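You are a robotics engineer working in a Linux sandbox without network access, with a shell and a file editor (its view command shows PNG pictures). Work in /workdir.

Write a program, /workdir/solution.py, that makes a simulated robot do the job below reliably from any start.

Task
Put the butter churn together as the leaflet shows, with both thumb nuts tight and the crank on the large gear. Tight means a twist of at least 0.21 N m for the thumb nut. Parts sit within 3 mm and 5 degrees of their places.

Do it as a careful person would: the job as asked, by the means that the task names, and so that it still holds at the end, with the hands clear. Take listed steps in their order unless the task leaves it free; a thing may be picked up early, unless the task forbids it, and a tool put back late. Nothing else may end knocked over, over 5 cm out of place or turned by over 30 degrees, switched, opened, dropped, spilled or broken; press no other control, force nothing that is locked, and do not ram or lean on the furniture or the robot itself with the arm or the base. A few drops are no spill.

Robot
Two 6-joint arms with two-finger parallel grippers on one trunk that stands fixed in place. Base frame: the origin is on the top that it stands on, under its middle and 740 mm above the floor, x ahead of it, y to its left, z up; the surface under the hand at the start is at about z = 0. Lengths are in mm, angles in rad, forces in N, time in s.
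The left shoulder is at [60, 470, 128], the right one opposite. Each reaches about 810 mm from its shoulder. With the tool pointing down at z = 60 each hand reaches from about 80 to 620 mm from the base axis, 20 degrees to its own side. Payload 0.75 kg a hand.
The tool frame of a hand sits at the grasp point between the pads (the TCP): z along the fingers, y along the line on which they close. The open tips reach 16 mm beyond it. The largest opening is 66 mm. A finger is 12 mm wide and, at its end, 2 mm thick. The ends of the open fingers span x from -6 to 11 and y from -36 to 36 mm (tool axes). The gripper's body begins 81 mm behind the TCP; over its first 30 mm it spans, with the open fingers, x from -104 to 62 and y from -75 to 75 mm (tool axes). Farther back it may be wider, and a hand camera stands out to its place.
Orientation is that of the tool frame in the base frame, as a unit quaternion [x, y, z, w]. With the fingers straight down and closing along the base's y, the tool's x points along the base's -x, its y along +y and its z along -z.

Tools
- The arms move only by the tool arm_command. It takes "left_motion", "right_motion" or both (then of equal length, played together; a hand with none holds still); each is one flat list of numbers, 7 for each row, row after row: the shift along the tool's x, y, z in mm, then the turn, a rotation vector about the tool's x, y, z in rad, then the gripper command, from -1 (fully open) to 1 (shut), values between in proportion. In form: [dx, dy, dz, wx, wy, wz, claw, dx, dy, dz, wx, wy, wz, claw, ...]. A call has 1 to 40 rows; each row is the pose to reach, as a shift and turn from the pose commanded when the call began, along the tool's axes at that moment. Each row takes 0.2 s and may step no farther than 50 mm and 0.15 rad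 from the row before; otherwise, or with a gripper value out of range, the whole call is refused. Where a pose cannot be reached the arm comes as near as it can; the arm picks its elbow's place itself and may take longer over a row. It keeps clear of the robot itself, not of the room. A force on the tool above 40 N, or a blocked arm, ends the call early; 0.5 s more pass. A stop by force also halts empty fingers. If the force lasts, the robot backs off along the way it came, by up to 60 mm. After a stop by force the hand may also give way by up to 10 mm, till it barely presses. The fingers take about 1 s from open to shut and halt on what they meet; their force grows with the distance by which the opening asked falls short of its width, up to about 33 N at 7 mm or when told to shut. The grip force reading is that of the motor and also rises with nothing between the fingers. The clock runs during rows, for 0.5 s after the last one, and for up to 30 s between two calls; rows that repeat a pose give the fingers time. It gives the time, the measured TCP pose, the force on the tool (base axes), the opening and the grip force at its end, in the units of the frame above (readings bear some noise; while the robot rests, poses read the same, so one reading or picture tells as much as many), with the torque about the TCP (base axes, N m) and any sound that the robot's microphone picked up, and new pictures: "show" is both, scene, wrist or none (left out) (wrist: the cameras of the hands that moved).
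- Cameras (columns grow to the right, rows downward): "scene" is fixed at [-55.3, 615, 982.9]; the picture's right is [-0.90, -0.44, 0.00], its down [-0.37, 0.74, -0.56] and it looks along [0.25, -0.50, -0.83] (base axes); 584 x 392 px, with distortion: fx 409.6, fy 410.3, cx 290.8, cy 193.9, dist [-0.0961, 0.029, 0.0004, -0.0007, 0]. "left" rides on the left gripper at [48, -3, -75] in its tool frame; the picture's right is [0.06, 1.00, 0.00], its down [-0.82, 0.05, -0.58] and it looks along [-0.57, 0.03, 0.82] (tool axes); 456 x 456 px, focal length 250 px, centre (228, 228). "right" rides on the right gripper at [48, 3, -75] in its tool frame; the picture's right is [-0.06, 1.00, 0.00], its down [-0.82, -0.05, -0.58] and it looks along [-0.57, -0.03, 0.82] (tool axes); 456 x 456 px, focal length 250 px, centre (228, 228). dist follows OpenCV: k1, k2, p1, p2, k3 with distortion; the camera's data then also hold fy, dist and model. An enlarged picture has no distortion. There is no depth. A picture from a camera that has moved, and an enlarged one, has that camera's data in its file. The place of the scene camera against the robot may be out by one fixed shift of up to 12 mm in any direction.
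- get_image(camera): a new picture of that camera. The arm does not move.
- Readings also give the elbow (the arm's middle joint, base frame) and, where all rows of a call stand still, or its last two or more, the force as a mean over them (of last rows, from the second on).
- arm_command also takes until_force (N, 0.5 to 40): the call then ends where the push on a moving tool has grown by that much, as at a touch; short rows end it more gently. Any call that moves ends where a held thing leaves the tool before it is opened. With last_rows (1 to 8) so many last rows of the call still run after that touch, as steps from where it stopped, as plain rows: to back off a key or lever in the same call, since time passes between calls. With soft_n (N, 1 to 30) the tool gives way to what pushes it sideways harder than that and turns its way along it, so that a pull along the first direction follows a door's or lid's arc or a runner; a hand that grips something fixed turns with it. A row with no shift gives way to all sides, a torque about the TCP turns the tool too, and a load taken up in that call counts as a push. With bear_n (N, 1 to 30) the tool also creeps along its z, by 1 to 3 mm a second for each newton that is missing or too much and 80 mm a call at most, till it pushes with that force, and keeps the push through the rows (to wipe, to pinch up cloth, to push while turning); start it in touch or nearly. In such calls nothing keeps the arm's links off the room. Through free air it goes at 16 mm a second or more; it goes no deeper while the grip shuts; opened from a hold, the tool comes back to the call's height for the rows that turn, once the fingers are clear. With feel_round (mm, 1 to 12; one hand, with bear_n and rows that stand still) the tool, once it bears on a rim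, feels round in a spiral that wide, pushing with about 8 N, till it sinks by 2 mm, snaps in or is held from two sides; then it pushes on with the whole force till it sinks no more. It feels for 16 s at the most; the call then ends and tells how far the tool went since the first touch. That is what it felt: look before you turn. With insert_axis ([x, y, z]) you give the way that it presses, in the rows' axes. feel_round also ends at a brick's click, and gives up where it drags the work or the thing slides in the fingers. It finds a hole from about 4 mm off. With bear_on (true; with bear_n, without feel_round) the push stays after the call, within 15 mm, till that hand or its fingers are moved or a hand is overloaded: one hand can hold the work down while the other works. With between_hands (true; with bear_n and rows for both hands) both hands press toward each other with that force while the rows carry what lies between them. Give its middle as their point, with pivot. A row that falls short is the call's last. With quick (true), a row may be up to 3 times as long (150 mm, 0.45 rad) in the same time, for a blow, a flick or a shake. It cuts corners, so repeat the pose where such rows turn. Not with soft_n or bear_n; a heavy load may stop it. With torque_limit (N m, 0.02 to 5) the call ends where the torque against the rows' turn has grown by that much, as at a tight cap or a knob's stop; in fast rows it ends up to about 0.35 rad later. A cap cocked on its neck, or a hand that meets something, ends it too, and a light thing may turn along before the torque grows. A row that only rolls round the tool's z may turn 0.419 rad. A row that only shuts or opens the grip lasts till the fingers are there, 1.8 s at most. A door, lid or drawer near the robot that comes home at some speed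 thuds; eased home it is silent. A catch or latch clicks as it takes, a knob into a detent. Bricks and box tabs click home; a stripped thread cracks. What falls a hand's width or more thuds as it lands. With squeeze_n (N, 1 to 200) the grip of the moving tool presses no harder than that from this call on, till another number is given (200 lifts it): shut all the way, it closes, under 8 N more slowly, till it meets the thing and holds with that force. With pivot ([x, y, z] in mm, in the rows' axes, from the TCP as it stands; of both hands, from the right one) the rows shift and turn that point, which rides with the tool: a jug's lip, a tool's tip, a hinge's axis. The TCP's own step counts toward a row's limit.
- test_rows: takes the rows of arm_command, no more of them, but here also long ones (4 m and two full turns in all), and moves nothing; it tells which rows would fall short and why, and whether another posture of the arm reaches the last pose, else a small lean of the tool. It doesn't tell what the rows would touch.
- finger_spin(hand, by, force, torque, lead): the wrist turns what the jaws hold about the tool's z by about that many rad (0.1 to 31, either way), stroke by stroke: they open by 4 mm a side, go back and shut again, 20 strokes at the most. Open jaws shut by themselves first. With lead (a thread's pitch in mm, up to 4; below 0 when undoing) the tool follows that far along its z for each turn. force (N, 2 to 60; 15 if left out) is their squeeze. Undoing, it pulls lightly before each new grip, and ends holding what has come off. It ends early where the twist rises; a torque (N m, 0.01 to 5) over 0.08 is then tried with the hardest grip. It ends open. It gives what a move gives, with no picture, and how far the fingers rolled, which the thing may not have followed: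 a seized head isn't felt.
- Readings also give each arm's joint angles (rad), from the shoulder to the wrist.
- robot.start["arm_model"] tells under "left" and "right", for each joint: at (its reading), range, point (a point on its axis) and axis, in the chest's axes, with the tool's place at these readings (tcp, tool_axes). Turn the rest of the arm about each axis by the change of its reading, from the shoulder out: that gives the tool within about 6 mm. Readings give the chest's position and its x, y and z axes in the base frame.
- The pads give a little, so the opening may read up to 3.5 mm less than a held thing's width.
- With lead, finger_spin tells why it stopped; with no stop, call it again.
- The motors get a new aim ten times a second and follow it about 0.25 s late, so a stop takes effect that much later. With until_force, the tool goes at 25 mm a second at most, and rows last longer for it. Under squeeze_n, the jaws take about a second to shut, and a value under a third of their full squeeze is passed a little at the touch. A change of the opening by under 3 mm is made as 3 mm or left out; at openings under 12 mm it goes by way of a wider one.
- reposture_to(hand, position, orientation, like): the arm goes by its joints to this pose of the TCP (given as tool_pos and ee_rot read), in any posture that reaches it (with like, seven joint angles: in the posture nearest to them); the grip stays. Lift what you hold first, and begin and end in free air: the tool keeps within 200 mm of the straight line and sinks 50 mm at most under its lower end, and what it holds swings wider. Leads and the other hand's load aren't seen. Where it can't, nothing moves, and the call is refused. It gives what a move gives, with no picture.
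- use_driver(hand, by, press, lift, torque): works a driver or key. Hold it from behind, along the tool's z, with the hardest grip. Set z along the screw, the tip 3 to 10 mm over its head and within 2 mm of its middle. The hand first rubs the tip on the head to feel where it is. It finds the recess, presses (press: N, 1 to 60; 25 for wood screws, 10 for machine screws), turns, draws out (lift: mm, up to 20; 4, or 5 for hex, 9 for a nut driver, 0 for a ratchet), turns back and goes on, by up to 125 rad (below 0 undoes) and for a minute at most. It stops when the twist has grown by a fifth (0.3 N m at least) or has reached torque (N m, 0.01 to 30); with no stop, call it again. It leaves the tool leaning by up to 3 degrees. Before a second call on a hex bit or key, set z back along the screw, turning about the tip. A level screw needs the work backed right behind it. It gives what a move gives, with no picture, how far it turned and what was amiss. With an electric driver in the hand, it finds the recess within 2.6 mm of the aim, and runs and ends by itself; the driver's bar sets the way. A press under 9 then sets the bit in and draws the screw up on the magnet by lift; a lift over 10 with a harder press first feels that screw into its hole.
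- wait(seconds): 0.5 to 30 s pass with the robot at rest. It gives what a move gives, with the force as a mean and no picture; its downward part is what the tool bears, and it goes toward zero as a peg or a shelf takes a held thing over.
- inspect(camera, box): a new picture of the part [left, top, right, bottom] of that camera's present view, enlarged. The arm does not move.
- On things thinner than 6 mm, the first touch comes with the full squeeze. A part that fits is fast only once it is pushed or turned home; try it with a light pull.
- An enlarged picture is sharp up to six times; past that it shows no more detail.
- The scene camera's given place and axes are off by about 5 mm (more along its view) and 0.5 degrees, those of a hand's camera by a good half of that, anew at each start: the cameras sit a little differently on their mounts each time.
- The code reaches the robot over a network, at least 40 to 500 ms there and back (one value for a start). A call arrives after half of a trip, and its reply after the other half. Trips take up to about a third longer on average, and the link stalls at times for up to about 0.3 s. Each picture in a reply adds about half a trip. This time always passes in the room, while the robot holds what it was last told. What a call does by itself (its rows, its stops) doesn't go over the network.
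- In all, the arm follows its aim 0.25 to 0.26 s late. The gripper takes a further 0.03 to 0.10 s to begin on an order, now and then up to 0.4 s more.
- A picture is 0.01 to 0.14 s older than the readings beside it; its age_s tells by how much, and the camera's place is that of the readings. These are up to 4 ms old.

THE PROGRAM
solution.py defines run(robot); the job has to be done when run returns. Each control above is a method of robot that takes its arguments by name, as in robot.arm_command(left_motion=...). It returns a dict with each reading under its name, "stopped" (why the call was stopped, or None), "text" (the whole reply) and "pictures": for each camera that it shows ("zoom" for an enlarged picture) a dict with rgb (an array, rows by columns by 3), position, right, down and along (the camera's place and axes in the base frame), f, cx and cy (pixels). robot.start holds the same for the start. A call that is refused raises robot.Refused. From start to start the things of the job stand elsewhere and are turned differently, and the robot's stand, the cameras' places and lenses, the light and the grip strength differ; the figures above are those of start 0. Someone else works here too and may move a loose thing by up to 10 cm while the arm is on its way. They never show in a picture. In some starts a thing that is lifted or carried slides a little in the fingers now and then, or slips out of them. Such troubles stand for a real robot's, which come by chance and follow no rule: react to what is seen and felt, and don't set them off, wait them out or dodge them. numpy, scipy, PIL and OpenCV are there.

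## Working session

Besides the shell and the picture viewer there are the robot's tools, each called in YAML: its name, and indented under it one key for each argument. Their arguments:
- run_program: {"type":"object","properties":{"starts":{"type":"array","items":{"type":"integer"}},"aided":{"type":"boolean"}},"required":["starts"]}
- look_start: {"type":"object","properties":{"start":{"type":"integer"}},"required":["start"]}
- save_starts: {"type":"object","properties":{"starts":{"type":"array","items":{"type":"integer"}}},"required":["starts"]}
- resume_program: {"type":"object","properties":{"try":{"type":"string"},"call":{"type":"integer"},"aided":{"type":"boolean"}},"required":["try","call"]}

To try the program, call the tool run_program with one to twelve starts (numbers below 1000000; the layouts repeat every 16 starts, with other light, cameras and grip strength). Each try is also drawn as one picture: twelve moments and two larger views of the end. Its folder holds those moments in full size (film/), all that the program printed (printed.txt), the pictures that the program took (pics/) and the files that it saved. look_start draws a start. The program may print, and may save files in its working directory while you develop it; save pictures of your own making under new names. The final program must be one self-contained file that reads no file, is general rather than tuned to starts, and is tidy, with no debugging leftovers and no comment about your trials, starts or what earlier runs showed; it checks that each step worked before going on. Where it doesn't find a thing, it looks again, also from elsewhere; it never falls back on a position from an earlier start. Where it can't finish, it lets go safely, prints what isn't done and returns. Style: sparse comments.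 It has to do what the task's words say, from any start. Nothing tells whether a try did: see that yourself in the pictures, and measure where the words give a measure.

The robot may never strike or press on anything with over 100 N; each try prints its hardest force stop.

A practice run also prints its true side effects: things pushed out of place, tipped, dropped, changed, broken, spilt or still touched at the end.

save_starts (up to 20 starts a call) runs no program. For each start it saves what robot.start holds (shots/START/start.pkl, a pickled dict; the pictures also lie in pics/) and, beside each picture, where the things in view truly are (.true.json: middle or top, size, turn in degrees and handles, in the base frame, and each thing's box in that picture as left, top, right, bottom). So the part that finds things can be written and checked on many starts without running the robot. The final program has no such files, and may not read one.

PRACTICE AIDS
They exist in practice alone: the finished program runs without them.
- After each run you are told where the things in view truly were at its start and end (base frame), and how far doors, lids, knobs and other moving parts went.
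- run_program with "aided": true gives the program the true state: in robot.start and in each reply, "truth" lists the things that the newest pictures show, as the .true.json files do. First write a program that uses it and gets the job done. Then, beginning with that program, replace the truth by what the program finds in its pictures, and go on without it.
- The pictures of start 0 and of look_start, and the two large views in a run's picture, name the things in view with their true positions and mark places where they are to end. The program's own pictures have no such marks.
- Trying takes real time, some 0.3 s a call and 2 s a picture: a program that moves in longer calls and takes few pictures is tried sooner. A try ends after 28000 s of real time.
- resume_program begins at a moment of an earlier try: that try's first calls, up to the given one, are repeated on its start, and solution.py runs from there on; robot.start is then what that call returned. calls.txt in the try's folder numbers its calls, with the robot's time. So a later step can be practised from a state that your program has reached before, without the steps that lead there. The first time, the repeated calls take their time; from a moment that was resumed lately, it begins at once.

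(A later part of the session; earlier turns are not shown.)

run_program:
  starts: [153,154,155,156,157,158,159,160,161,162,165,181]

```text
start 153: the program ran to its end; ended at 997 s after 593 calls; force stops 0; side effects: none; picture: runs/070_start153/film.png
truly, at the start (base frame, mm): churn stand middle [358.0, 29.0, 82.0], turned 40.0 degrees; churn jar middle [427.0, 288.0, 64.0], turned -91.0 degrees; churn dasher middle [407.0, 419.0, 77.0], turned -148.0 degrees; churn lid middle [430.0, -340.0, 22.0], turned -90.0 degrees; small gear middle [338.0, -325.0, 14.0], turned -90.0 degrees; large gear middle [278.0, -257.0, 22.0], turned 103.0 degrees; churn crank middle [196.0, -346.0, 22.0], turned -73.0 degrees; thumb nut middle [342.0, 319.0, 12.0], turned -111.0 degrees; thumb nut middle [338.0, -390.0, 12.0], turned -174.0 degrees; grey prep tray middle [368.0, -340.0, 6.0], turned -90.0 degrees; churn leaflet middle [613.0, -20.0, 133.0], turned -90.0 degrees; teal prep tray middle [373.0, 344.0, 6.0], turned -91.0 degrees
truly, at the end (base frame, mm): churn stand middle [357.0, 31.0, 82.0], turned 43.0 degrees; churn jar middle [357.0, 30.0, 76.0], turned -115.0 degrees; churn dasher middle [356.0, 30.0, 95.0], turned 131.0 degrees; churn lid middle [356.0, 31.0, 148.0], turned -137.0 degrees; small gear middle [356.0, 30.0, 158.0], turned -139.0 degrees; large gear middle [384.0, 2.0, 166.0], turned 150.0 degrees; churn crank middle [397.0, 25.0, 191.0], turned 60.0 degrees; thumb nut middle [419.0, 89.0, 155.0], turned -140.0 degrees; thumb nut middle [295.0, -27.0, 155.0], turned -160.0 degrees; napkin middle [326.0, -634.0, 18.0], its own corners [[304.0, -635.0, 1.0], [259.0, -707.0, 1.0], [353.0, -636.0, 1.0], [361.0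, -510.0, 3.0]], 23% lying open; teal prep tray middle [373.0, 344.0, 6.0], turned -91.0 degrees; grey prep tray middle [368.0, -340.0, 6.0], turned -90.0 degrees
DONE 593 calls, clock 996.5 troubles []

start 154: the program ran to its end; ended at 1022 s after 594 calls; force stops 0; side effects: none; picture: runs/070_start154/film.png
truly, at the start (base frame, mm): churn stand middle [416.0, -23.0, 82.0], turned 97.0 degrees; churn jar middle [423.0, 295.0, 64.0], turned -90.0 degrees; churn lid middle [432.0, -292.0, 22.0], turned -89.0 degrees; small gear middle [339.0, -278.0, 14.0], turned -89.0 degrees; large gear middle [298.0, -219.0, 22.0], turned -89.0 degrees; churn crank middle [185.0, -251.0, 22.0], turned 100.0 degrees; thumb nut middle [345.0, -358.0, 12.0], turned 91.0 degrees; grey prep tray middle [370.0, -293.0, 6.0], turned -89.0 degrees; churn leaflet middle [613.0, 30.0, 133.0], turned -90.0 degrees; teal prep tray middle [368.0, 350.0, 6.0], turned -90.0 degrees
truly, at the end (base frame, mm): churn stand middle [408.0, -16.0, 82.0], turned 98.0 degrees; churn jar middle [408.0, -16.0, 76.0], turned -169.0 degrees; churn dasher middle [407.0, -16.0, 95.0], turned -129.0 degrees; churn lid middle [407.0, -16.0, 148.0], turned -82.0 degrees; small gear middle [407.0, -16.0, 158.0], turned -39.0 degrees; large gear middle [447.0, -11.0, 166.0], turned -13.0 degrees; churn crank middle [441.0, -36.0, 191.0], turned -103.0 degrees; thumb nut middle [396.0, 69.0, 155.0], turned 50.0 degrees; thumb nut middle [419.0, -100.0, 155.0], turned 93.0 degrees; napkin middle [326.0, -584.0, 18.0], its own corners [[304.0, -585.0, 1.0], [259.0, -657.0, 1.0], [353.0, -586.0, 1.0], [361.0, -460.0, 3.0]], 23% lying open; teal prep tray middle [368.0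, 350.0, 6.0], turned -90.0 degrees; grey prep tray middle [370.0, -293.0, 6.0], turned -89.0 degrees
DONE 594 calls, clock 1021.9 troubles []

start 155: the program ran to its end; ended at 1087 s after 666 calls; force stops 0; side effects: none; picture: runs/070_start155/film.png
truly, at the start (base frame, mm): churn stand middle [415.0, -13.0, 82.0], turned 87.0 degrees; churn jar middle [407.0, 275.0, 64.0], turned -77.0 degrees; churn dasher middle [256.0, 375.0, 77.0], turned -179.0 degrees; churn lid middle [432.0, -349.0, 22.0], turned -92.0 degrees; small gear middle [337.0, -344.0, 14.0], turned 125.0 degrees; large gear middle [302.0, -270.0, 22.0], turned -92.0 degrees; churn crank middle [106.0, -318.0, 22.0], turned 127.0 degrees; thumb nut middle [393.0, 357.0, 12.0], turned -145.0 degrees; thumb nut middle [343.0, -412.0, 12.0], turned 88.0 degrees; grey prep tray middle [370.0, -347.0, 6.0], turned -92.0 degrees; teal prep tray middle [341.0, 316.0, 6.0], turned -77.0 degrees; napkin middle [326.0, -634.0, 18.0], its own corners [[304.0, -635.0, 1.0], [258.0, -707.0, 1.0], [353.0, -636.0, 1.0], [361.0, -510.0, 3.0]], 23% lying open
truly, at the end (base frame, mm): churn stand middle [411.0, -11.0, 82.0], turned 86.0 degrees; churn jar middle [411.0, -12.0, 76.0], turned -127.0 degrees; churn dasher middle [411.0, -12.0, 95.0], turned 50.0 degrees; churn lid middle [411.0, -11.0, 148.0], turned -94.0 degrees; small gear middle [411.0, -11.0, 158.0], turned -131.0 degrees; large gear middle [452.0, -14.0, 166.0], turned -151.0 degrees; churn crank middle [429.0, -27.0, 191.0], turned -151.0 degrees; thumb nut middle [417.0, 73.0, 155.0], turned -142.0 degrees; thumb nut middle [404.0, -96.0, 155.0], turned 38.0 degrees; napkin middle [326.0, -634.0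, 18.0], its own corners [[304.0, -635.0, 1.0], [258.0, -707.0, 1.0], [353.0, -636.0, 1.0], [361.0, -510.0, 3.0]], 23% lying open; grey prep tray middle [370.0, -347.0, 6.0], turned -92.0 degrees; teal prep tray middle [341.0, 316.0, 6.0], turned -77.0 degrees
DONE 666 calls, clock 1086.5 troubles ['the nut is not where it was']

start 156: the program ran to its end; ended at 363 s after 221 calls; force stops 0; side effects: none; picture: runs/070_start156/film.png
truly, at the start (base frame, mm): churn stand middle [344.0, 41.0, 82.0], turned -53.0 degrees; churn jar middle [426.0, 279.0, 64.0], turned -86.0 degrees; churn dasher middle [295.0, 329.0, 77.0], turned -30.0 degrees; churn lid middle [427.0, -305.0, 22.0], turned -94.0 degrees; small gear middle [337.0, -313.0, 14.0], turned -92.0 degrees; large gear middle [303.0, -239.0, 22.0], turned -124.0 degrees; churn crank middle [195.0, -327.0, 22.0], turned -25.0 degrees; thumb nut middle [336.0, -363.0, 12.0], turned 86.0 degrees; grey prep tray middle [366.0, -300.0, 6.0], turned -94.0 degrees; churn leaflet middle [613.0, 30.0, 133.0], turned -90.0 degrees; teal prep tray middle [367.0, 329.0, 6.0], turned -86.0 degrees; napkin middle [326.0, -584.0, 18.0], its own corners [[304.0, -585.0, 1.0], [258.0, -657.0, 1.0], [353.0, -586.0, 1.0], [361.0, -460.0, 3.0]], 23% lying open
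truly, at the end (base frame, mm): churn stand middle [344.0, 41.0, 82.0], turned -53.0 degrees; churn jar middle [345.0, 41.0, 76.0], turned -133.0 degrees; churn dasher middle [345.0, 42.0, 95.0], turned -53.0 degrees; churn lid middle [117.0, -15.0, 18.0], turned -90.0 degrees; small gear middle [337.0, -313.0, 14.0], turned -92.0 degrees; large gear middle [303.0, -239.0, 22.0], turned -124.0 degrees; churn crank middle [195.0, -327.0, 22.0], turned -25.0 degrees; thumb nut middle [448.0, 399.0, 12.0], turned 116.0 degrees; thumb nut middle [336.0, -363.0, 12.0], turned 86.0 degrees; teal prep tray middle [367.0, 329.0, 6.0], turned -86.0 degrees; grey prep tray middle [366.0, -300.0, 6.0], turned -94.0 degrees; churn leaflet middle [613.0, 30.0, 133.0], turned -90.0 degrees
FAILED ['the nut is not where it was', 'the lid is not where it was', 'the lid cannot be taken hold of', 'the lid cannot be taken hold of', 'the lid cannot be taken hold of', 'the lid cannot be taken hold of', 'the lid cannot be taken hold of', 'the lid cannot be taken hold of'] Traceback (most recent call last):
  File "solution.py", line 2257, in run
    go(robot)
    ~~^^^^^^^
  File "solution.py", line 2271, in go
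    B.persist(name, step)
    ~~~~~~~~~^^^^^^^^^^^^
  File "solution.py", line 2090, in persist
    raise Halt("no try worked")
churn.Halt: no try worked

start 157: the program ran to its end; ended at 959 s after 600 calls; force stops 0; side effects: none; picture: runs/070_start157/film.png
truly, at the start (base frame, mm): churn stand middle [296.0, -18.0, 82.0], turned -146.0 degrees; churn jar middle [247.0, 202.0, 64.0], turned 77.0 degrees; churn dasher middle [302.0, 349.0, 77.0], turned -57.0 degrees; churn lid middle [374.0, -319.0, 22.0], turned -88.0 degrees; small gear middle [282.0, -307.0, 14.0], turned -88.0 degrees; large gear middle [240.0, -248.0, 22.0], turned -88.0 degrees; churn crank middle [229.0, -374.0, 26.0], turned -88.0 degrees; thumb nut middle [400.0, 263.0, 12.0], turned 70.0 degrees; thumb nut middle [287.0, -406.0, 12.0], turned -143.0 degrees; teal prep tray middle [307.0, 266.0, 6.0], turned -89.0 degrees; grey prep tray middle [312.0, -321.0, 6.0], turned -88.0 degrees; napkin middle [276.0, -634.0, 18.0], its own corners [[254.0, -635.0, 1.0], [209.0, -707.0, 1.0], [303.0, -636.0, 1.0], [311.0, -510.0, 3.0]], 23% lying open
truly, at the end (base frame, mm): churn stand middle [295.0, -13.0, 82.0], turned -144.0 degrees; churn jar middle [296.0, -13.0, 76.0], turned 96.0 degrees; churn dasher middle [295.0, -13.0, 95.0], turned -69.0 degrees; churn lid middle [296.0, -13.0, 148.0], turned -144.0 degrees; small gear middle [295.0, -13.0, 158.0], turned -68.0 degrees; large gear middle [320.0, -45.0, 166.0], turned -72.0 degrees; churn crank middle [345.0, -37.0, 191.0], turned 18.0 degrees; thumb nut middle [364.0, 37.0, 155.0], turned -58.0 degrees; thumb nut middle [227.0, -64.0, 155.0], turned -80.0 degrees; napkin middle [276.0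, -634.0, 18.0], its own corners [[254.0, -635.0, 1.0], [209.0, -707.0, 1.0], [303.0, -636.0, 1.0], [311.0, -510.0, 3.0]], 23% lying open; grey prep tray middle [312.0, -321.0, 6.0], turned -88.0 degrees; teal prep tray middle [307.0, 266.0, 6.0], turned -89.0 degrees
DONE 600 calls, clock 958.9 troubles []

start 158: the program ran to its end; ended at 1185 s after 627 calls; force stops 0; side effects: none; picture: runs/070_start158/film.png
truly, at the start (base frame, mm): churn stand middle [340.0, 73.0, 82.0], turned -145.0 degrees; churn jar middle [385.0, 331.0, 64.0], turned -100.0 degrees; churn dasher middle [390.0, 458.0, 77.0], turned 178.0 degrees; churn lid middle [430.0, -240.0, 22.0], turned -90.0 degrees; small gear middle [338.0, -225.0, 14.0], turned -90.0 degrees; large gear middle [298.0, -165.0, 22.0], turned -90.0 degrees; churn crank middle [167.0, -242.0, 22.0], turned -48.0 degrees; thumb nut middle [290.0, 367.0, 12.0], turned -19.0 degrees; thumb nut middle [337.0, -288.0, 12.0], turned 9.0 degrees; grey prep tray middle [368.0, -240.0, 6.0], turned -90.0 degrees; churn leaflet middle [603.0, 141.0, 133.0], turned -90.0 degrees; teal prep tray middle [340.0, 394.0, 6.0], turned -100.0 degrees
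truly, at the end (base frame, mm): churn stand middle [338.0, 77.0, 82.0], turned -144.0 degrees; churn jar middle [338.0, 76.0, 76.0], turned -163.0 degrees; churn dasher middle [338.0, 77.0, 95.0], turned 95.0 degrees; churn lid middle [337.0, 77.0, 148.0], turned -144.0 degrees; small gear middle [337.0, 77.0, 158.0], turned 95.0 degrees; large gear middle [361.0, 44.0, 166.0], turned -16.0 degrees; churn crank middle [368.0, 70.0, 191.0], turned 74.0 degrees; thumb nut middle [407.0, 127.0, 155.0], turned -42.0 degrees; thumb nut middle [269.0, 27.0, 155.0], turned 64.0 degrees; napkin middle [326.0, -534.0, 18.0], its own corners [[304.0, -535.0, 1.0], [258.0, -607.0, 1.0], [353.0, -536.0, 1.0], [361.0, -410.0, 3.0]], 23% lying open; teal prep tray middle [340.0, 394.0, 6.0], turned -100.0 degrees; grey prep tray middle [368.0, -240.0, 6.0], turned -90.0 degrees
DONE 627 calls, clock 1185.2 troubles ['the dasher is not where it was']

start 159: the program ran to its end; ended at 1389 s after 677 calls; force stops 0; side effects: none; picture: runs/070_start159/film.png
truly, at the start (base frame, mm): churn stand middle [333.0, -42.0, 82.0], turned -3.0 degrees; churn jar middle [395.0, 276.0, 64.0], turned -100.0 degrees; churn dasher middle [289.0, 366.0, 77.0], turned -29.0 degrees; churn lid middle [430.0, -340.0, 22.0], turned -90.0 degrees; small gear middle [338.0, -325.0, 14.0], turned -90.0 degrees; large gear middle [298.0, -265.0, 22.0], turned -90.0 degrees; churn crank middle [166.0, -324.0, 22.0], turned -83.0 degrees; thumb nut middle [395.0, 382.0, 12.0], turned -170.0 degrees; thumb nut middle [343.0, -405.0, 12.0], turned 90.0 degrees; grey prep tray middle [368.0, -340.0, 6.0], turned -90.0 degrees; teal prep tray middle [351.0, 340.0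, 6.0], turned -100.0 degrees; napkin middle [326.0, -634.0, 18.0], its own corners [[304.0, -635.0, 1.0], [258.0, -707.0, 1.0], [353.0, -636.0, 1.0], [361.0, -510.0, 3.0]], 23% lying open
truly, at the end (base frame, mm): churn stand middle [330.0, -65.0, 82.0], turned -12.0 degrees; churn jar middle [331.0, -64.0, 76.0], turned -139.0 degrees; churn dasher middle [330.0, -64.0, 95.0], turned -72.0 degrees; churn lid middle [330.0, -65.0, 148.0], turned 168.0 degrees; small gear middle [331.0, -64.0, 158.0], turned -72.0 degrees; large gear middle [322.0, -104.0, 166.0], turned -108.0 degrees; churn crank middle [331.0, -79.0, 191.0], turned 72.0 degrees; thumb nut middle [247.0, -48.0, 155.0], turned 77.0 degrees; thumb nut middle [414.0, -83.0, 155.0], turned 44.0 degrees; napkin middle [326.0, -634.0, 18.0], its own corners [[304.0, -635.0, 1.0], [258.0, -707.0, 1.0], [353.0, -636.0, 1.0], [361.0, -510.0, 3.0]], 23% lying open; teal prep tray middle [351.0, 340.0, 6.0], turned -100.0 degrees; grey prep tray middle [368.0, -340.0, 6.0], turned -90.0 degrees
DONE 677 calls, clock 1388.3 troubles ['the left arm was stopped: stopped in row 11 (left hand): the', 'the nut is not where it was']

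start 160: the program ran to its end; ended at 1063 s after 612 calls; force stops 0; side effects: none; picture: runs/070_start160/film.png
truly, at the start (base frame, mm): churn stand middle [304.0, 27.0, 82.0], turned 6.0 degrees; churn jar middle [444.0, 378.0, 64.0], turned -89.0 degrees; churn dasher middle [311.0, 461.0, 77.0], turned 52.0 degrees; churn lid middle [441.0, -282.0, 22.0], turned 81.0 degrees; small gear middle [338.0, -225.0, 14.0], turned -90.0 degrees; large gear middle [298.0, -165.0, 22.0], turned -90.0 degrees; churn crank middle [153.0, -281.0, 22.0], turned -26.0 degrees; thumb nut middle [475.0, 462.0, 12.0], turned -84.0 degrees; thumb nut middle [279.0, -348.0, 12.0], turned -24.0 degrees; grey prep tray middle [368.0, -240.0, 6.0], turned -90.0 degrees; teal prep tray middle [389.0, 432.0, 6.0], turned -89.0 degrees; napkin middle [326.0, -534.0, 18.0], its own corners [[304.0, -535.0, 1.0], [259.0, -607.0, 1.0], [353.0, -536.0, 1.0], [361.0, -410.0, 3.0]], 23% lying open
truly, at the end (base frame, mm): churn stand middle [305.0, 44.0, 82.0], turned 12.0 degrees; churn jar middle [305.0, 45.0, 76.0], turned -116.0 degrees; churn dasher middle [306.0, 45.0, 95.0], turned 39.0 degrees; churn lid middle [306.0, 45.0, 148.0], turned 12.0 degrees; small gear middle [306.0, 45.0, 158.0], turned 129.0 degrees; large gear middle [298.0, 85.0, 166.0], turned -148.0 degrees; churn crank middle [275.0, 71.0, 191.0], turned -149.0 degrees; thumb nut middle [388.0, 61.0, 155.0], turned 128.0 degrees; thumb nut middle [222.0, 27.0, 155.0], turned 115.0 degrees; napkin middle [326.0, -534.0, 18.0], its own corners [[304.0, -535.0, 1.0], [259.0, -607.0, 1.0], [353.0, -536.0, 1.0], [361.0, -410.0, 3.0]], 23% lying open; teal prep tray middle [389.0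, 432.0, 6.0], turned -89.0 degrees; grey prep tray middle [368.0, -240.0, 6.0], turned -90.0 degrees
DONE 612 calls, clock 1062.8 troubles []

start 161: the program ran to its end; ended at 1201 s after 630 calls; force stops 0; side effects: none; picture: runs/070_start161/film.png
truly, at the start (base frame, mm): churn stand middle [262.0, 250.0, 82.0], turned 104.0 degrees; churn jar middle [346.0, 545.0, 64.0], turned 178.0 degrees; churn dasher middle [221.0, 639.0, 77.0], turned -75.0 degrees; churn lid middle [382.0, -124.0, 22.0], turned -91.0 degrees; small gear middle [290.0, -107.0, 14.0], turned -91.0 degrees; large gear middle [274.0, -30.0, 22.0], turned 89.0 degrees; churn crank middle [124.0, -154.0, 22.0], turned 165.0 degrees; thumb nut middle [246.0, 501.0, 12.0], turned -59.0 degrees; thumb nut middle [294.0, -187.0, 12.0], turned 89.0 degrees; grey prep tray middle [320.0, -123.0, 6.0], turned -91.0 degrees; teal prep tray middle [289.0, 595.0, 6.0], turned -75.0 degrees; churn leaflet middle [563.0, 230.0, 133.0], turned -90.0 degrees; napkin middle [276.0, -384.0, 18.0], its own corners [[254.0, -385.0, 1.0], [209.0, -457.0, 1.0], [303.0, -386.0, 1.0], [311.0, -260.0, 3.0]], 23% lying open
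truly, at the end (base frame, mm): churn stand middle [259.0, 251.0, 82.0], turned 105.0 degrees; churn jar middle [260.0, 250.0, 76.0], turned 111.0 degrees; churn dasher middle [260.0, 251.0, 95.0], turned -134.0 degrees; churn lid middle [260.0, 251.0, 148.0], turned -75.0 degrees; small gear middle [260.0, 250.0, 158.0], turned -44.0 degrees; large gear middle [299.0, 262.0, 166.0], turned 116.0 degrees; churn crank middle [311.0, 238.0, 191.0], turned -64.0 degrees; thumb nut middle [282.0, 169.0, 155.0], turned -165.0 degrees; napkin middle [276.0, -384.0, 18.0], its own corners [[254.0, -385.0, 1.0], [209.0, -457.0, 1.0], [303.0, -386.0, 1.0], [311.0, -260.0, 3.0]], 23% lying open; teal prep tray middle [289.0, 595.0, 6.0], turned -75.0 degrees
DONE 630 calls, clock 1201.3 troubles []

start 162: the program ran to its end; ended at 1312 s after 715 calls; force stops 0; side effects: none; picture: runs/070_start162/film.png
truly, at the start (base frame, mm): churn stand middle [319.0, 0.0, 82.0], turned 30.0 degrees; churn jar middle [382.0, 262.0, 64.0], turned -106.0 degrees; churn dasher middle [296.0, 413.0, 77.0], turned 55.0 degrees; churn lid middle [430.0, -290.0, 22.0], turned -90.0 degrees; small gear middle [338.0, -275.0, 14.0], turned -90.0 degrees; large gear middle [283.0, -201.0, 22.0], turned -26.0 degrees; churn crank middle [164.0, -254.0, 22.0], turned 84.0 degrees; thumb nut middle [470.0, 382.0, 12.0], turned 5.0 degrees; thumb nut middle [335.0, -397.0, 12.0], turned 103.0 degrees; grey prep tray middle [368.0, -290.0, 6.0], turned -90.0 degrees; churn leaflet middle [613.0, 30.0, 133.0], turned -90.0 degrees; teal prep tray middle [344.0, 330.0, 6.0], turned -106.0 degrees; napkin middle [326.0, -584.0, 18.0], its own corners [[304.0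, -585.0, 1.0], [259.0, -657.0, 1.0], [353.0, -586.0, 1.0], [361.0, -460.0, 3.0]], 23% lying open
truly, at the end (base frame, mm): churn stand middle [317.0, 7.0, 82.0], turned 34.0 degrees; churn jar middle [316.0, 7.0, 76.0], turned -148.0 degrees; churn dasher middle [317.0, 7.0, 95.0], turned 34.0 degrees; churn lid middle [317.0, 8.0, 148.0], turned -146.0 degrees; small gear middle [317.0, 7.0, 158.0], turned 124.0 degrees; large gear middle [340.0, -26.0, 166.0], turned 34.0 degrees; churn crank middle [362.0, -12.0, 191.0], turned 34.0 degrees; thumb nut middle [387.0, 55.0, 155.0], turned -57.0 degrees; thumb nut middle [247.0, -41.0, 155.0], turned -162.0 degrees; napkin middle [326.0, -584.0, 18.0], its own corners [[304.0, -585.0, 1.0], [259.0, -657.0, 1.0], [353.0, -586.0, 1.0], [361.0, -460.0, 3.0]], 23% lying open; teal prep tray middle [344.0, 330.0, 6.0], turned -106.0 degrees; grey prep tray middle [368.0, -290.0, 6.0], turned -90.0 degrees
DONE 715 calls, clock 1312.1 troubles ['the right arm was stopped: stopped in row 8 (right hand): th', 'the right arm was stopped: stopped in row 10 (right hand): t']

start 165: the program ran to its end; ended at 1064 s after 604 calls; force stops 0; side effects: none; picture: runs/070_start165/film.png
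truly, at the start (base frame, mm): churn stand middle [311.0, -128.0, 82.0], turned -25.0 degrees; churn jar middle [449.0, 234.0, 64.0], turned -87.0 degrees; churn dasher middle [361.0, 367.0, 77.0], turned 127.0 degrees; churn lid middle [435.0, -382.0, 22.0], turned -91.0 degrees; small gear middle [343.0, -364.0, 14.0], turned -91.0 degrees; large gear middle [305.0, -304.0, 22.0], turned -91.0 degrees; churn crank middle [153.0, -357.0, 22.0], turned -81.0 degrees; thumb nut middle [359.0, 260.0, 12.0], turned 61.0 degrees; thumb nut middle [346.0, -445.0, 12.0], turned 89.0 degrees; churn leaflet middle [613.0, -70.0, 133.0], turned -90.0 degrees; grey prep tray middle [373.0, -380.0, 6.0], turned -91.0 degrees; teal prep tray middle [392.0, 287.0, 6.0], turned -87.0 degrees
truly, at the end (base frame, mm): churn stand middle [307.0, -132.0, 82.0], turned -25.0 degrees; churn jar middle [308.0, -132.0, 76.0], turned -90.0 degrees; churn dasher middle [308.0, -131.0, 95.0], turned 95.0 degrees; churn lid middle [307.0, -131.0, 148.0], turned 154.0 degrees; small gear middle [308.0, -131.0, 158.0], turned 6.0 degrees; large gear middle [290.0, -167.0, 166.0], turned -32.0 degrees; churn crank middle [312.0, -181.0, 191.0], turned -32.0 degrees; thumb nut middle [230.0, -95.0, 155.0], turned -73.0 degrees; thumb nut middle [384.0, -168.0, 155.0], turned 104.0 degrees; grey prep tray middle [373.0, -380.0, 6.0], turned -91.0 degrees; napkin middle [326.0, -684.0, 18.0], its own corners [[304.0, -685.0, 1.0], [258.0, -757.0, 1.0], [353.0, -686.0, 1.0], [361.0, -560.0, 3.0]], 23% lying open; teal prep tray middle [392.0, 287.0, 6.0], turned -87.0 degrees
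DONE 604 calls, clock 1064.2 troubles ['the dasher is not where it was']

start 181: the program ran to its end; ended at 1216 s after 614 calls; force stops 0; side effects: none; picture: runs/070_start181/film.png
truly, at the start (base frame, mm): churn stand middle [311.0, -128.0, 82.0], turned -25.0 degrees; churn jar middle [449.0, 235.0, 64.0], turned -87.0 degrees; churn dasher middle [361.0, 368.0, 77.0], turned 127.0 degrees; churn lid middle [435.0, -381.0, 22.0], turned -91.0 degrees; small gear middle [343.0, -364.0, 14.0], turned -91.0 degrees; large gear middle [305.0, -304.0, 22.0], turned -91.0 degrees; churn crank middle [153.0, -357.0, 22.0], turned -81.0 degrees; thumb nut middle [359.0, 260.0, 12.0], turned 61.0 degrees; thumb nut middle [347.0, -444.0, 12.0], turned 89.0 degrees; grey prep tray middle [373.0, -380.0, 6.0], turned -91.0 degrees; teal prep tray middle [392.0, 287.0, 6.0], turned -87.0 degrees; napkin middle [326.0, -684.0, 18.0], its own corners [[304.0, -685.0, 1.0], [259.0, -757.0, 1.0], [353.0, -686.0, 1.0], [361.0, -560.0, 3.0]], 23% lying open
truly, at the end (base frame, mm): churn stand middle [309.0, -137.0, 82.0], turned -26.0 degrees; churn jar middle [308.0, -136.0, 76.0], turned -85.0 degrees; churn dasher middle [309.0, -136.0, 95.0], turned 57.0 degrees; churn lid middle [309.0, -136.0, 148.0], turned 154.0 degrees; small gear middle [309.0, -137.0, 158.0], turned -33.0 degrees; large gear middle [291.0, -172.0, 166.0], turned -32.0 degrees; churn crank middle [314.0, -186.0, 191.0], turned -32.0 degrees; thumb nut middle [232.0, -99.0, 155.0], turned -35.0 degrees; thumb nut middle [385.0, -174.0, 155.0], turned 104.0 degrees; grey prep tray middle [373.0, -380.0, 6.0], turned -91.0 degrees; napkin middle [326.0,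 -684.0, 18.0], its own corners [[304.0, -685.0, 1.0], [259.0, -757.0, 1.0], [353.0, -686.0, 1.0], [361.0, -560.0, 3.0]], 23% lying open; teal prep tray middle [392.0, 287.0, 6.0], turned -87.0 degrees
DONE 614 calls, clock 1216.2 troubles []
```

```bash
cd /workdir && cat runs/070_start156/log.txt | head -120; ls runs/070_start156
```

```text
=== STEP find the parts 0
    10 examine stand f578 n612 q0.57 (370.1 67.2 -13.5 | -4.0 -4.4 yaw -54.4)
    11 examine nut f1499 n141 q0.94 (479.5 420.5 26.8 | -4.2 -4.5 yaw -5.7)
  11 FOUND nut (450.7 382.2 2.6 | -0.3 -0.4 yaw -6.7)
    12 examine large gear f1499 n418 q0.61 (281.1 -252.7 -9.4 | -0.7 -0.4 yaw 54.1)
  12 FOUND large gear (274.7 -255.4 2.1 | -0.2 0.2 yaw 54.0)
    13 examine crank f1499 n289 q0.47 (410.9 -212.3 -1.2 | 1.3 0.3 yaw 171.7)
    14 examine crank f1499 n374 q0.25 (552.0 220.0 1.2 | -0.0 -0.2 yaw -10.4)
    17 see l nut f250 n43 q0.98 m0.81 [-3.09  0.64  0.13] [0.11 0.17 0.06]
    18 examine dasher f1325 n400 q0.90 (288.9 315.0 0.3 | 0.0 -0.5 yaw -32.0)
  18 FOUND dasher (289.0 314.1 2.2 | 0.0 -0.3 yaw -32.1)
    19 examine crank f1499 n361 q0.33 (243.4 108.8 5.9 | 0.1 0.6 yaw -145.3)
    20 examine tray f428 n284 q0.95 (361.1 316.1 2.1 | 1.6 -0.0 yaw 2.4)
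  20 FOUND tray (360.9 315.9 0.0 | 0.0 0.0 yaw 2.5)
    23 see l dasher f250 n73 q0.92 m0.32 [-1.7  -0.61 -0.35] [-0.04  0.14  0.06]
    24 examine crank f1310 n351 q0.24 (244.0 110.1 3.2 | 0.4 0.1 yaw 34.8)
    25 examine crank f1310 n252 q0.28 (262.7 110.3 1.9 | 0.1 -0.1 yaw -145.4)
    28 see l dasher f250 n91 q0.89 m0.38 [-0.22  1.2   0.02] [-0.08  0.05  0.07]
    28 see l nut f250 n41 q0.90 m0.76 [-0.57  0.36  0.92] [0.05 0.   0.11]
    29 examine jar f838 n696 q0.85 (420.5 263.2 4.1 | 0.1 -0.4 yaw -3.1)
  29 FOUND jar (420.3 263.0 3.1 | 0.1 -0.3 yaw -3.1)
    30 examine crank f1499 n303 q0.34 (279.9 116.6 1.4 | -0.2 -0.0 yaw -144.9)
    31 examine crank f1499 n311 q0.32 (267.5 108.4 3.2 | 0.1 -0.1 yaw 35.0)
    36 see r dasher f250 n72 q0.89 m0.47 [ 49.87   4.58 -25.32] [-1.01 -2.59 -2.27]
    36 see r jar f250 n144 q0.83 m0.55 [ 0.74 13.08 -6.46] [ 0.24 -0.01 14.06]
    36 see r large gear f250 n150 q0.87 m0.61 [ 1.88 -1.95  7.21] [-0.18  0.53  0.26]
    37 examine stand f682 n594 q0.89 (338.9 35.8 0.5 | 0.3 0.9 yaw -53.7)
  37 FOUND stand (339.6 34.7 -0.0 | 0.0 0.0 yaw -53.7)
    38 examine lid f699 n450 q1.00 (417.8 -314.1 6.7 | 0.4 0.3 yaw -94.9)
  38 FOUND lid (418.8 -313.5 4.3 | 0.2 0.1 yaw -94.9)
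    41 see r stand f250 n70 q0.86 m0.62 [ 8.26 -1.01 -5.83] [-0.33 -0.99 -0.31]
    41 see r lid f250 n212 q0.40 m0.33 [-0.32  1.2   0.03] [ 0.19 -0.01  0.17]
    41 see r large gear f250 n115 q0.57 m0.22 [-0.15  0.22 -0.03] [ 0.01 -0.06 -0.03]
    42 examine nut f1499 n160 q0.97 (328.6 -359.8 5.8 | -0.1 -0.8 yaw 24.8)
  42 FOUND nut (328.8 -360.1 3.0 | 0.0 -0.2 yaw 24.8)
    43 examine small gear f1499 n272 q0.85 (331.7 -309.9 1.5 | -0.2 -0.7 yaw 87.5)
  43 FOUND small gear (331.7 -309.9 2.4 | -0.1 -0.4 yaw 87.5)
    44 examine crank f1499 n330 q0.85 (188.5 -321.1 0.5 | 0.9 0.3 yaw -26.1)
  44 FOUND crank (189.0 -321.2 1.9 | 0.4 0.2 yaw -26.1)
    45 examine tray f402 n331 q0.96 (361.9 -296.0 -2.0 | -0.1 -1.2 yaw -5.0)
  45 FOUND tray (361.5 -295.5 -0.0 | 0.0 -0.0 yaw -5.2)
== CHECKPOINT survey call 45
=== STEP put the jar in the stand 45
    50 see l stand f250 n521 q0.98 m0.58 [ 0.92 -1.78 -1.37] [ 0.37  0.05 -0.34]
    50 see l lid f250 n141 q0.93 m0.51 [ 0.53 -0.43 -0.34] [ 0.22  0.06 -0.07]
    51 see l stand f376 n544 q0.98 m0.54 [ 0.08 -0.02  0.01] [-0.   -0.03  0.05]
    51 see l stand f376 n544 q0.98 m0.54 [ 0.03 -0.01  0.01] [-0.01 -0.01  0.02]
  [plan] 51 left jar cost 2.2 lean 0 yaw -35
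  [plan] 51 right jar cost inf
    55 see l stand f250 n140 q0.97 m0.00 [ 0.88 -0.29 -0.25] [ 0.02 -0.02 -0.01]
    55 see l jar f250 n531 q0.89 m0.67 [-0.2  -0.35  0.83] [-0.47  0.31 -0.  ]
    55 see l nut f250 n76 q0.86 m0.70 [0.1  0.18 0.09] [-0.08 -0.18 -0.19]
    56 see l jar f407 n530 q0.85 m0.69 [-0.08 -0.55  0.54] [-0.44  0.08 -1.4 ]
    58 see l jar f376 n475 q0.80 m0.65 [-0.29 -0.9   0.07] [-0.39  0.04  0.27]
  [seize] 64 w 4.6 gf 32.7 off [-0.11 -0.9   0.35 -0.08 -0.05 -0.17]
    66 see l jar f253 n380 q0.76 m0.62 [-1.76 -0.43 -0.08] [-0.69  0.18  2.04]
    66 see l jar f253 n379 q0.78 m0.61 [-1.96 -0.31 -0.14] [-0.64  0.26 -0.57]
    66 see l jar f253 n379 q0.78 m0.62 [-1.91 -0.36 -0.08] [-0.66  0.25  2.32]
    66 see l jar f253 n379 q0.78 m0.59 [-1.99 -0.3  -0.16] [-0.64  0.27 -1.8 ]
    66 see l jar f253 n380 q0.78 m0.58 [-2.04 -0.33 -0.19] [-0.66  0.29 -1.75]
  [gauge] 66 True w 4.6 in hand (-32.2 -38.1 111.4 | -0.3 -0.6 yaw -45.0)
    71 see l jar f252 n378 q0.81 m0.60 [-0.55 -0.73 -0.05] [-0.39  0.26 -2.43]
    71 see l jar f252 n379 q0.82 m0.60 [-0.56 -0.95 -0.13] [-0.48  0.29  1.27]
    71 see l jar f252 n378 q0.81 m0.60 [-0.57 -0.87 -0.05] [-0.46  0.27 -2.36]
    71 see l jar f252 n378 q0.81 m0.60 [-0.6  -0.89  0.05] [-0.45  0.29  2.99]
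    71 see l jar f252 n376 q0.79 m0.61 [-0.61 -0.89  0.08] [-0.46  0.29  2.45]
  [gauge] 71 True w 4.6 in hand (-31.9 -38.4 111.2 | -0.5 -1.0 yaw -44.5)
    72 see l stand f250 n299 q0.91 m0.00 [-0.29  0.23 -0.81] [ 0.02 -0.02 -0.19]
    72 see l lid f250 n34 q0.97 m0.00 [-0.58 -0.52 -1.66] [-0.02  0.22 -0.03]
    72 see l jar f250 n377 q0.81 m0.61 [-0.08 -0.35  0.  ] [-0.17  0.04  1.87]
    72 see l small gear f250 n38 q0.53 m0.27 [ 0.39 -0.17 -1.78] [ 0.04 -0.   -0.02]
    73 see l stand f487 n383 q0.92 m0.00 [ 0.14  0.15 -0.41] [ 0.04 -0.09  0.07]
    73 see l jar f487 n428 q0.74 m0.63 [-0.13 -0.25 -0.01] [-0.11  0.06  0.38]
    76 see l stand f408 n299 q0.90 m0.00 [-0.37 -0.01  0.85] [ 0.15 -0.07  0.08]
    76 see l jar f408 n438 q0.76 m0.60 [-0.15 -0.03 -0.24] [-0.    0.09  0.03]
  [approach] 76 (-0.0 -0.1 11.7 | 0.1 -0.1 yaw 15.0) want yaw 15
    82 dip to 1.7 from [ 0.39  0.09 10.33 -0.09] got [-1.12  0.18  3.52 -0.04]
    84 see l stand f398 n291 q0.95 m0.00 [-0.03 -0.3   0.08] [ 0.07 -0.13 -0.02]
    84 see l jar f398 n273 q0.94 m0.62 [0.51 0.24 0.37] [ 0.1  -0.25  0.21]
  [lower] 84 (1.1 -0.8 -0.3 | -0.2 0.1 yaw 14.9)
    88 see l stand f474 n450 q0.97 m0.00 [0.4  0.29 0.47] [ 0.14 -0.14  0.01]
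    88 see l jar f474 n335 q0.93 m0.70 [ 0.17  0.32 -2.42] [-0.03  0.09 -0.02]
  [sits] 88 jar True (0.4 0.0 0.4 | -0.0 0.1 yaw 15.0)
== CHECKPOINT jar call 88
=== STEP put the dasher in the jar 88
    91 see l stand f250 n432 q0.88 m0.59 [-0.38  0.35  0.26] [ 0.15  0.04 -0.02]
    91 see l lid f250 n114 q0.95 m0.44 [ 0.11 -0.02  0.1 ] [ 0.06 -0.02 -0.01]
    91 see l jar f250 n258 q0.92 m0.66 [ 0.24 -0.26 -1.31] [ 0.03  0.04 -0.08]
    92 see l stand f564 n502 q0.94 m0.73 [0.02 0.09 0.29] [0.09 0.02 0.02]
    92 see l stand f564 n502 q0.94 m0.73 [-0.04  0.05  0.2 ] [ 0.05  0.01 -0.01]
  [plan] 92 left dasher cost 3.4 lean 12 yaw -31
  [plan] 92 right dasher cost inf
    96 see l dasher f250 n236 q0.92 m0.61 [ 0.09 -0.22  0.37] [-0.14 -0.    0.21]
    96 see l nut f250 n53 q0.92 m0.75 [-0.13  0.41 -0.8 ] [0.01 0.   0.07]
    97 see l dasher f497 n376 q0.87 m0.63 [ 0.15 -0.04 -0.07] [-0.02 -0.1  -0.04]
    99 see l dasher f487 n379 q0.84 m0.64 [-0.08 -0.1   0.05] [-0.   -0.06 -0.05]
  [seize] 104 w 10.6 gf 33.3 off [ 0.05 -0.27  0.58  0.01  0.01  0.09]
    106 see l dasher f263 n300 q0.88 m0.53 [-0.4  -0.01  0.27] [0.07 0.38 0.04]
  [gauge] 106 True w 10.6 in hand (-1.2 0.2 119.3 | -12.2 0.1 yaw -0.1)
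    110 see l dasher f262 n297 q0.91 m0.57 [-0.18  0.17 -0.41] [0.09 0.37 0.1 ]
  [gauge] 110 True w 10.6 in hand (-1.7 0.2 119.7 | -12.6 0.2 yaw -0.2)
    111 see l stand f250 n172 q0.96 m0.00 [0.09 0.21 0.36] [ 0.01  0.01 -0.13]
    111 see l dasher f250 n290 q0.90 m0.56 [0.1  0.02 0.04] [ 0.01 -0.1   0.01]
    111 see l jar f250 n180 q0.91 m0.67 [ 0.04 -0.16 -0.45] [0.07 0.02 0.03]
    113 see l stand f467 n296 q0.97 m0.00 [-0.03 -0.49  0.32] [-0.03  0.03  0.01]
    113 see l dasher f467 n316 q0.78 m0.58 [-0.06  0.13  0.36] [ 0.05 -0.12 -0.  ]
    113 see l jar f467 n318 q0.96 m0.72 [ 0.3   0.14 -0.37] [ 0.12 -0.17  0.02]
  [approach] 113 (1.2 0.6 118.4 | -0.4 -0.2 yaw -0.1) want yaw 0
    115 see l stand f322 n237 q0.94 m0.00 [-0.02  0.36  0.19] [ 0.03 -0.    0.08]
    115 see l dasher f322 n343 q0.85 m0.53 [ 0.23 -0.25  0.24] [-0.1  -0.29 -0.07]
    115 see l jar f322 n393 q0.95 m0.71 [ 0.2   0.15 -0.24] [ 0.07 -0.06  0.26]
    117 see l stand f252 n259 q0.94 m0.70 [-0.24  0.29  0.38] [0.04 0.02 0.02]
    117 see l dasher f252 n291 q0.90 m0.43 [-0.42 -0.23 -0.78] [-0.18  0.76 -0.1 ]
    117 see l jar f252 n293 q0.95 m0.73 [0.22 0.17 0.03] [ 0.01 -0.08  0.02]
    119 see l stand f251 n323 q0.91 m0.65 [ 0.28  0.15 -0.06] [ 0.03 -0.03  0.06]
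    119 see l dasher f251 n296 q0.88 m0.46 [ 0.84 -0.22  1.73] [-0.17 -1.65 -0.11]
    119 see l jar f251 n298 q0.93 m0.65 [ 0.13  0.14 -0.26] [ 0.05 -0.01  0.12]
    121 see l stand f251 n351 q0.93 m0.63 [ 0.2  -0.17  0.13] [-0.01 -0.05  0.01]
    121 see l dasher f251 n297 q0.88 m0.43 [ 0.2  -0.1   1.55] [-0.02 -0.92 -0.06]
    121 see l jar f251 n290 q0.93 m0.65 [ 0.12  0.05 -0.1 ] [ 0.03 -0.03  0.21]
calls.txt
ck_dasher.pkl
ck_jar.pkl
ck_survey.pkl
ex0151.pkl
ex0202.pkl
film
film.png
log.txt
matches.pkl
moves.pkl
ov0010.jpg
ov0011.jpg
ov0012.jpg
ov0013.jpg
ov0014.jpg
ov0017.jpg
ov0018.jpg
ov0019.jpg
ov0020.jpg
ov0023.jpg
ov0024.jpg
ov0025.jpg
ov0028.jpg
ov0029.jpg
ov0030.jpg
ov0031.jpg
ov0036.jpg
ov0037.jpg
ov0038.jpg
ov0041.jpg
ov0042.jpg
ov0043.jpg
ov0044.jpg
ov0045.jpg
ov0050.jpg
ov0051.jpg
ov0055.jpg
ov0056.jpg
ov0058.jpg
ov0066.jpg
ov0071.jpg
ov0072.jpg
ov0073.jpg
ov0076.jpg
ov0084.jpg
ov0088.jpg
ov0091.jpg
ov0092.jpg
ov0096.jpg
ov0097.jpg
ov0099.jpg
ov0106.jpg
ov0110.jpg
ov0111.jpg
ov0113.jpg
ov0115.jpg
ov0117.jpg
ov0119.jpg
ov0121.jpg
ov0123.jpg
ov0129.jpg
ov0133.jpg
ov0138.jpg
ov0139.jpg
ov0143.jpg
ov0144.jpg
ov0150.jpg
ov0151.jpg
ov0154.jpg
ov0155.jpg
ov0159.jpg
ov0160.jpg
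ov0162.jpg
ov0168.jpg
ov0173.jpg
ov0174.jpg
ov0176.jpg
ov0178.jpg
ov0180.jpg
ov0184.jpg
ov0191.jpg
ov0192.jpg
ov0201.jpg
ov0202.jpg
ov0205.jpg
ov0206.jpg
ov0208.jpg
ov0209.jpg
ov0211.jpg
ov0212.jpg
ov0214.jpg
ov0215.jpg
ov0217.jpg
ov0218.jpg
ov0220.jpg
ov0221.jpg
pics
printed.txt
solution.py
```

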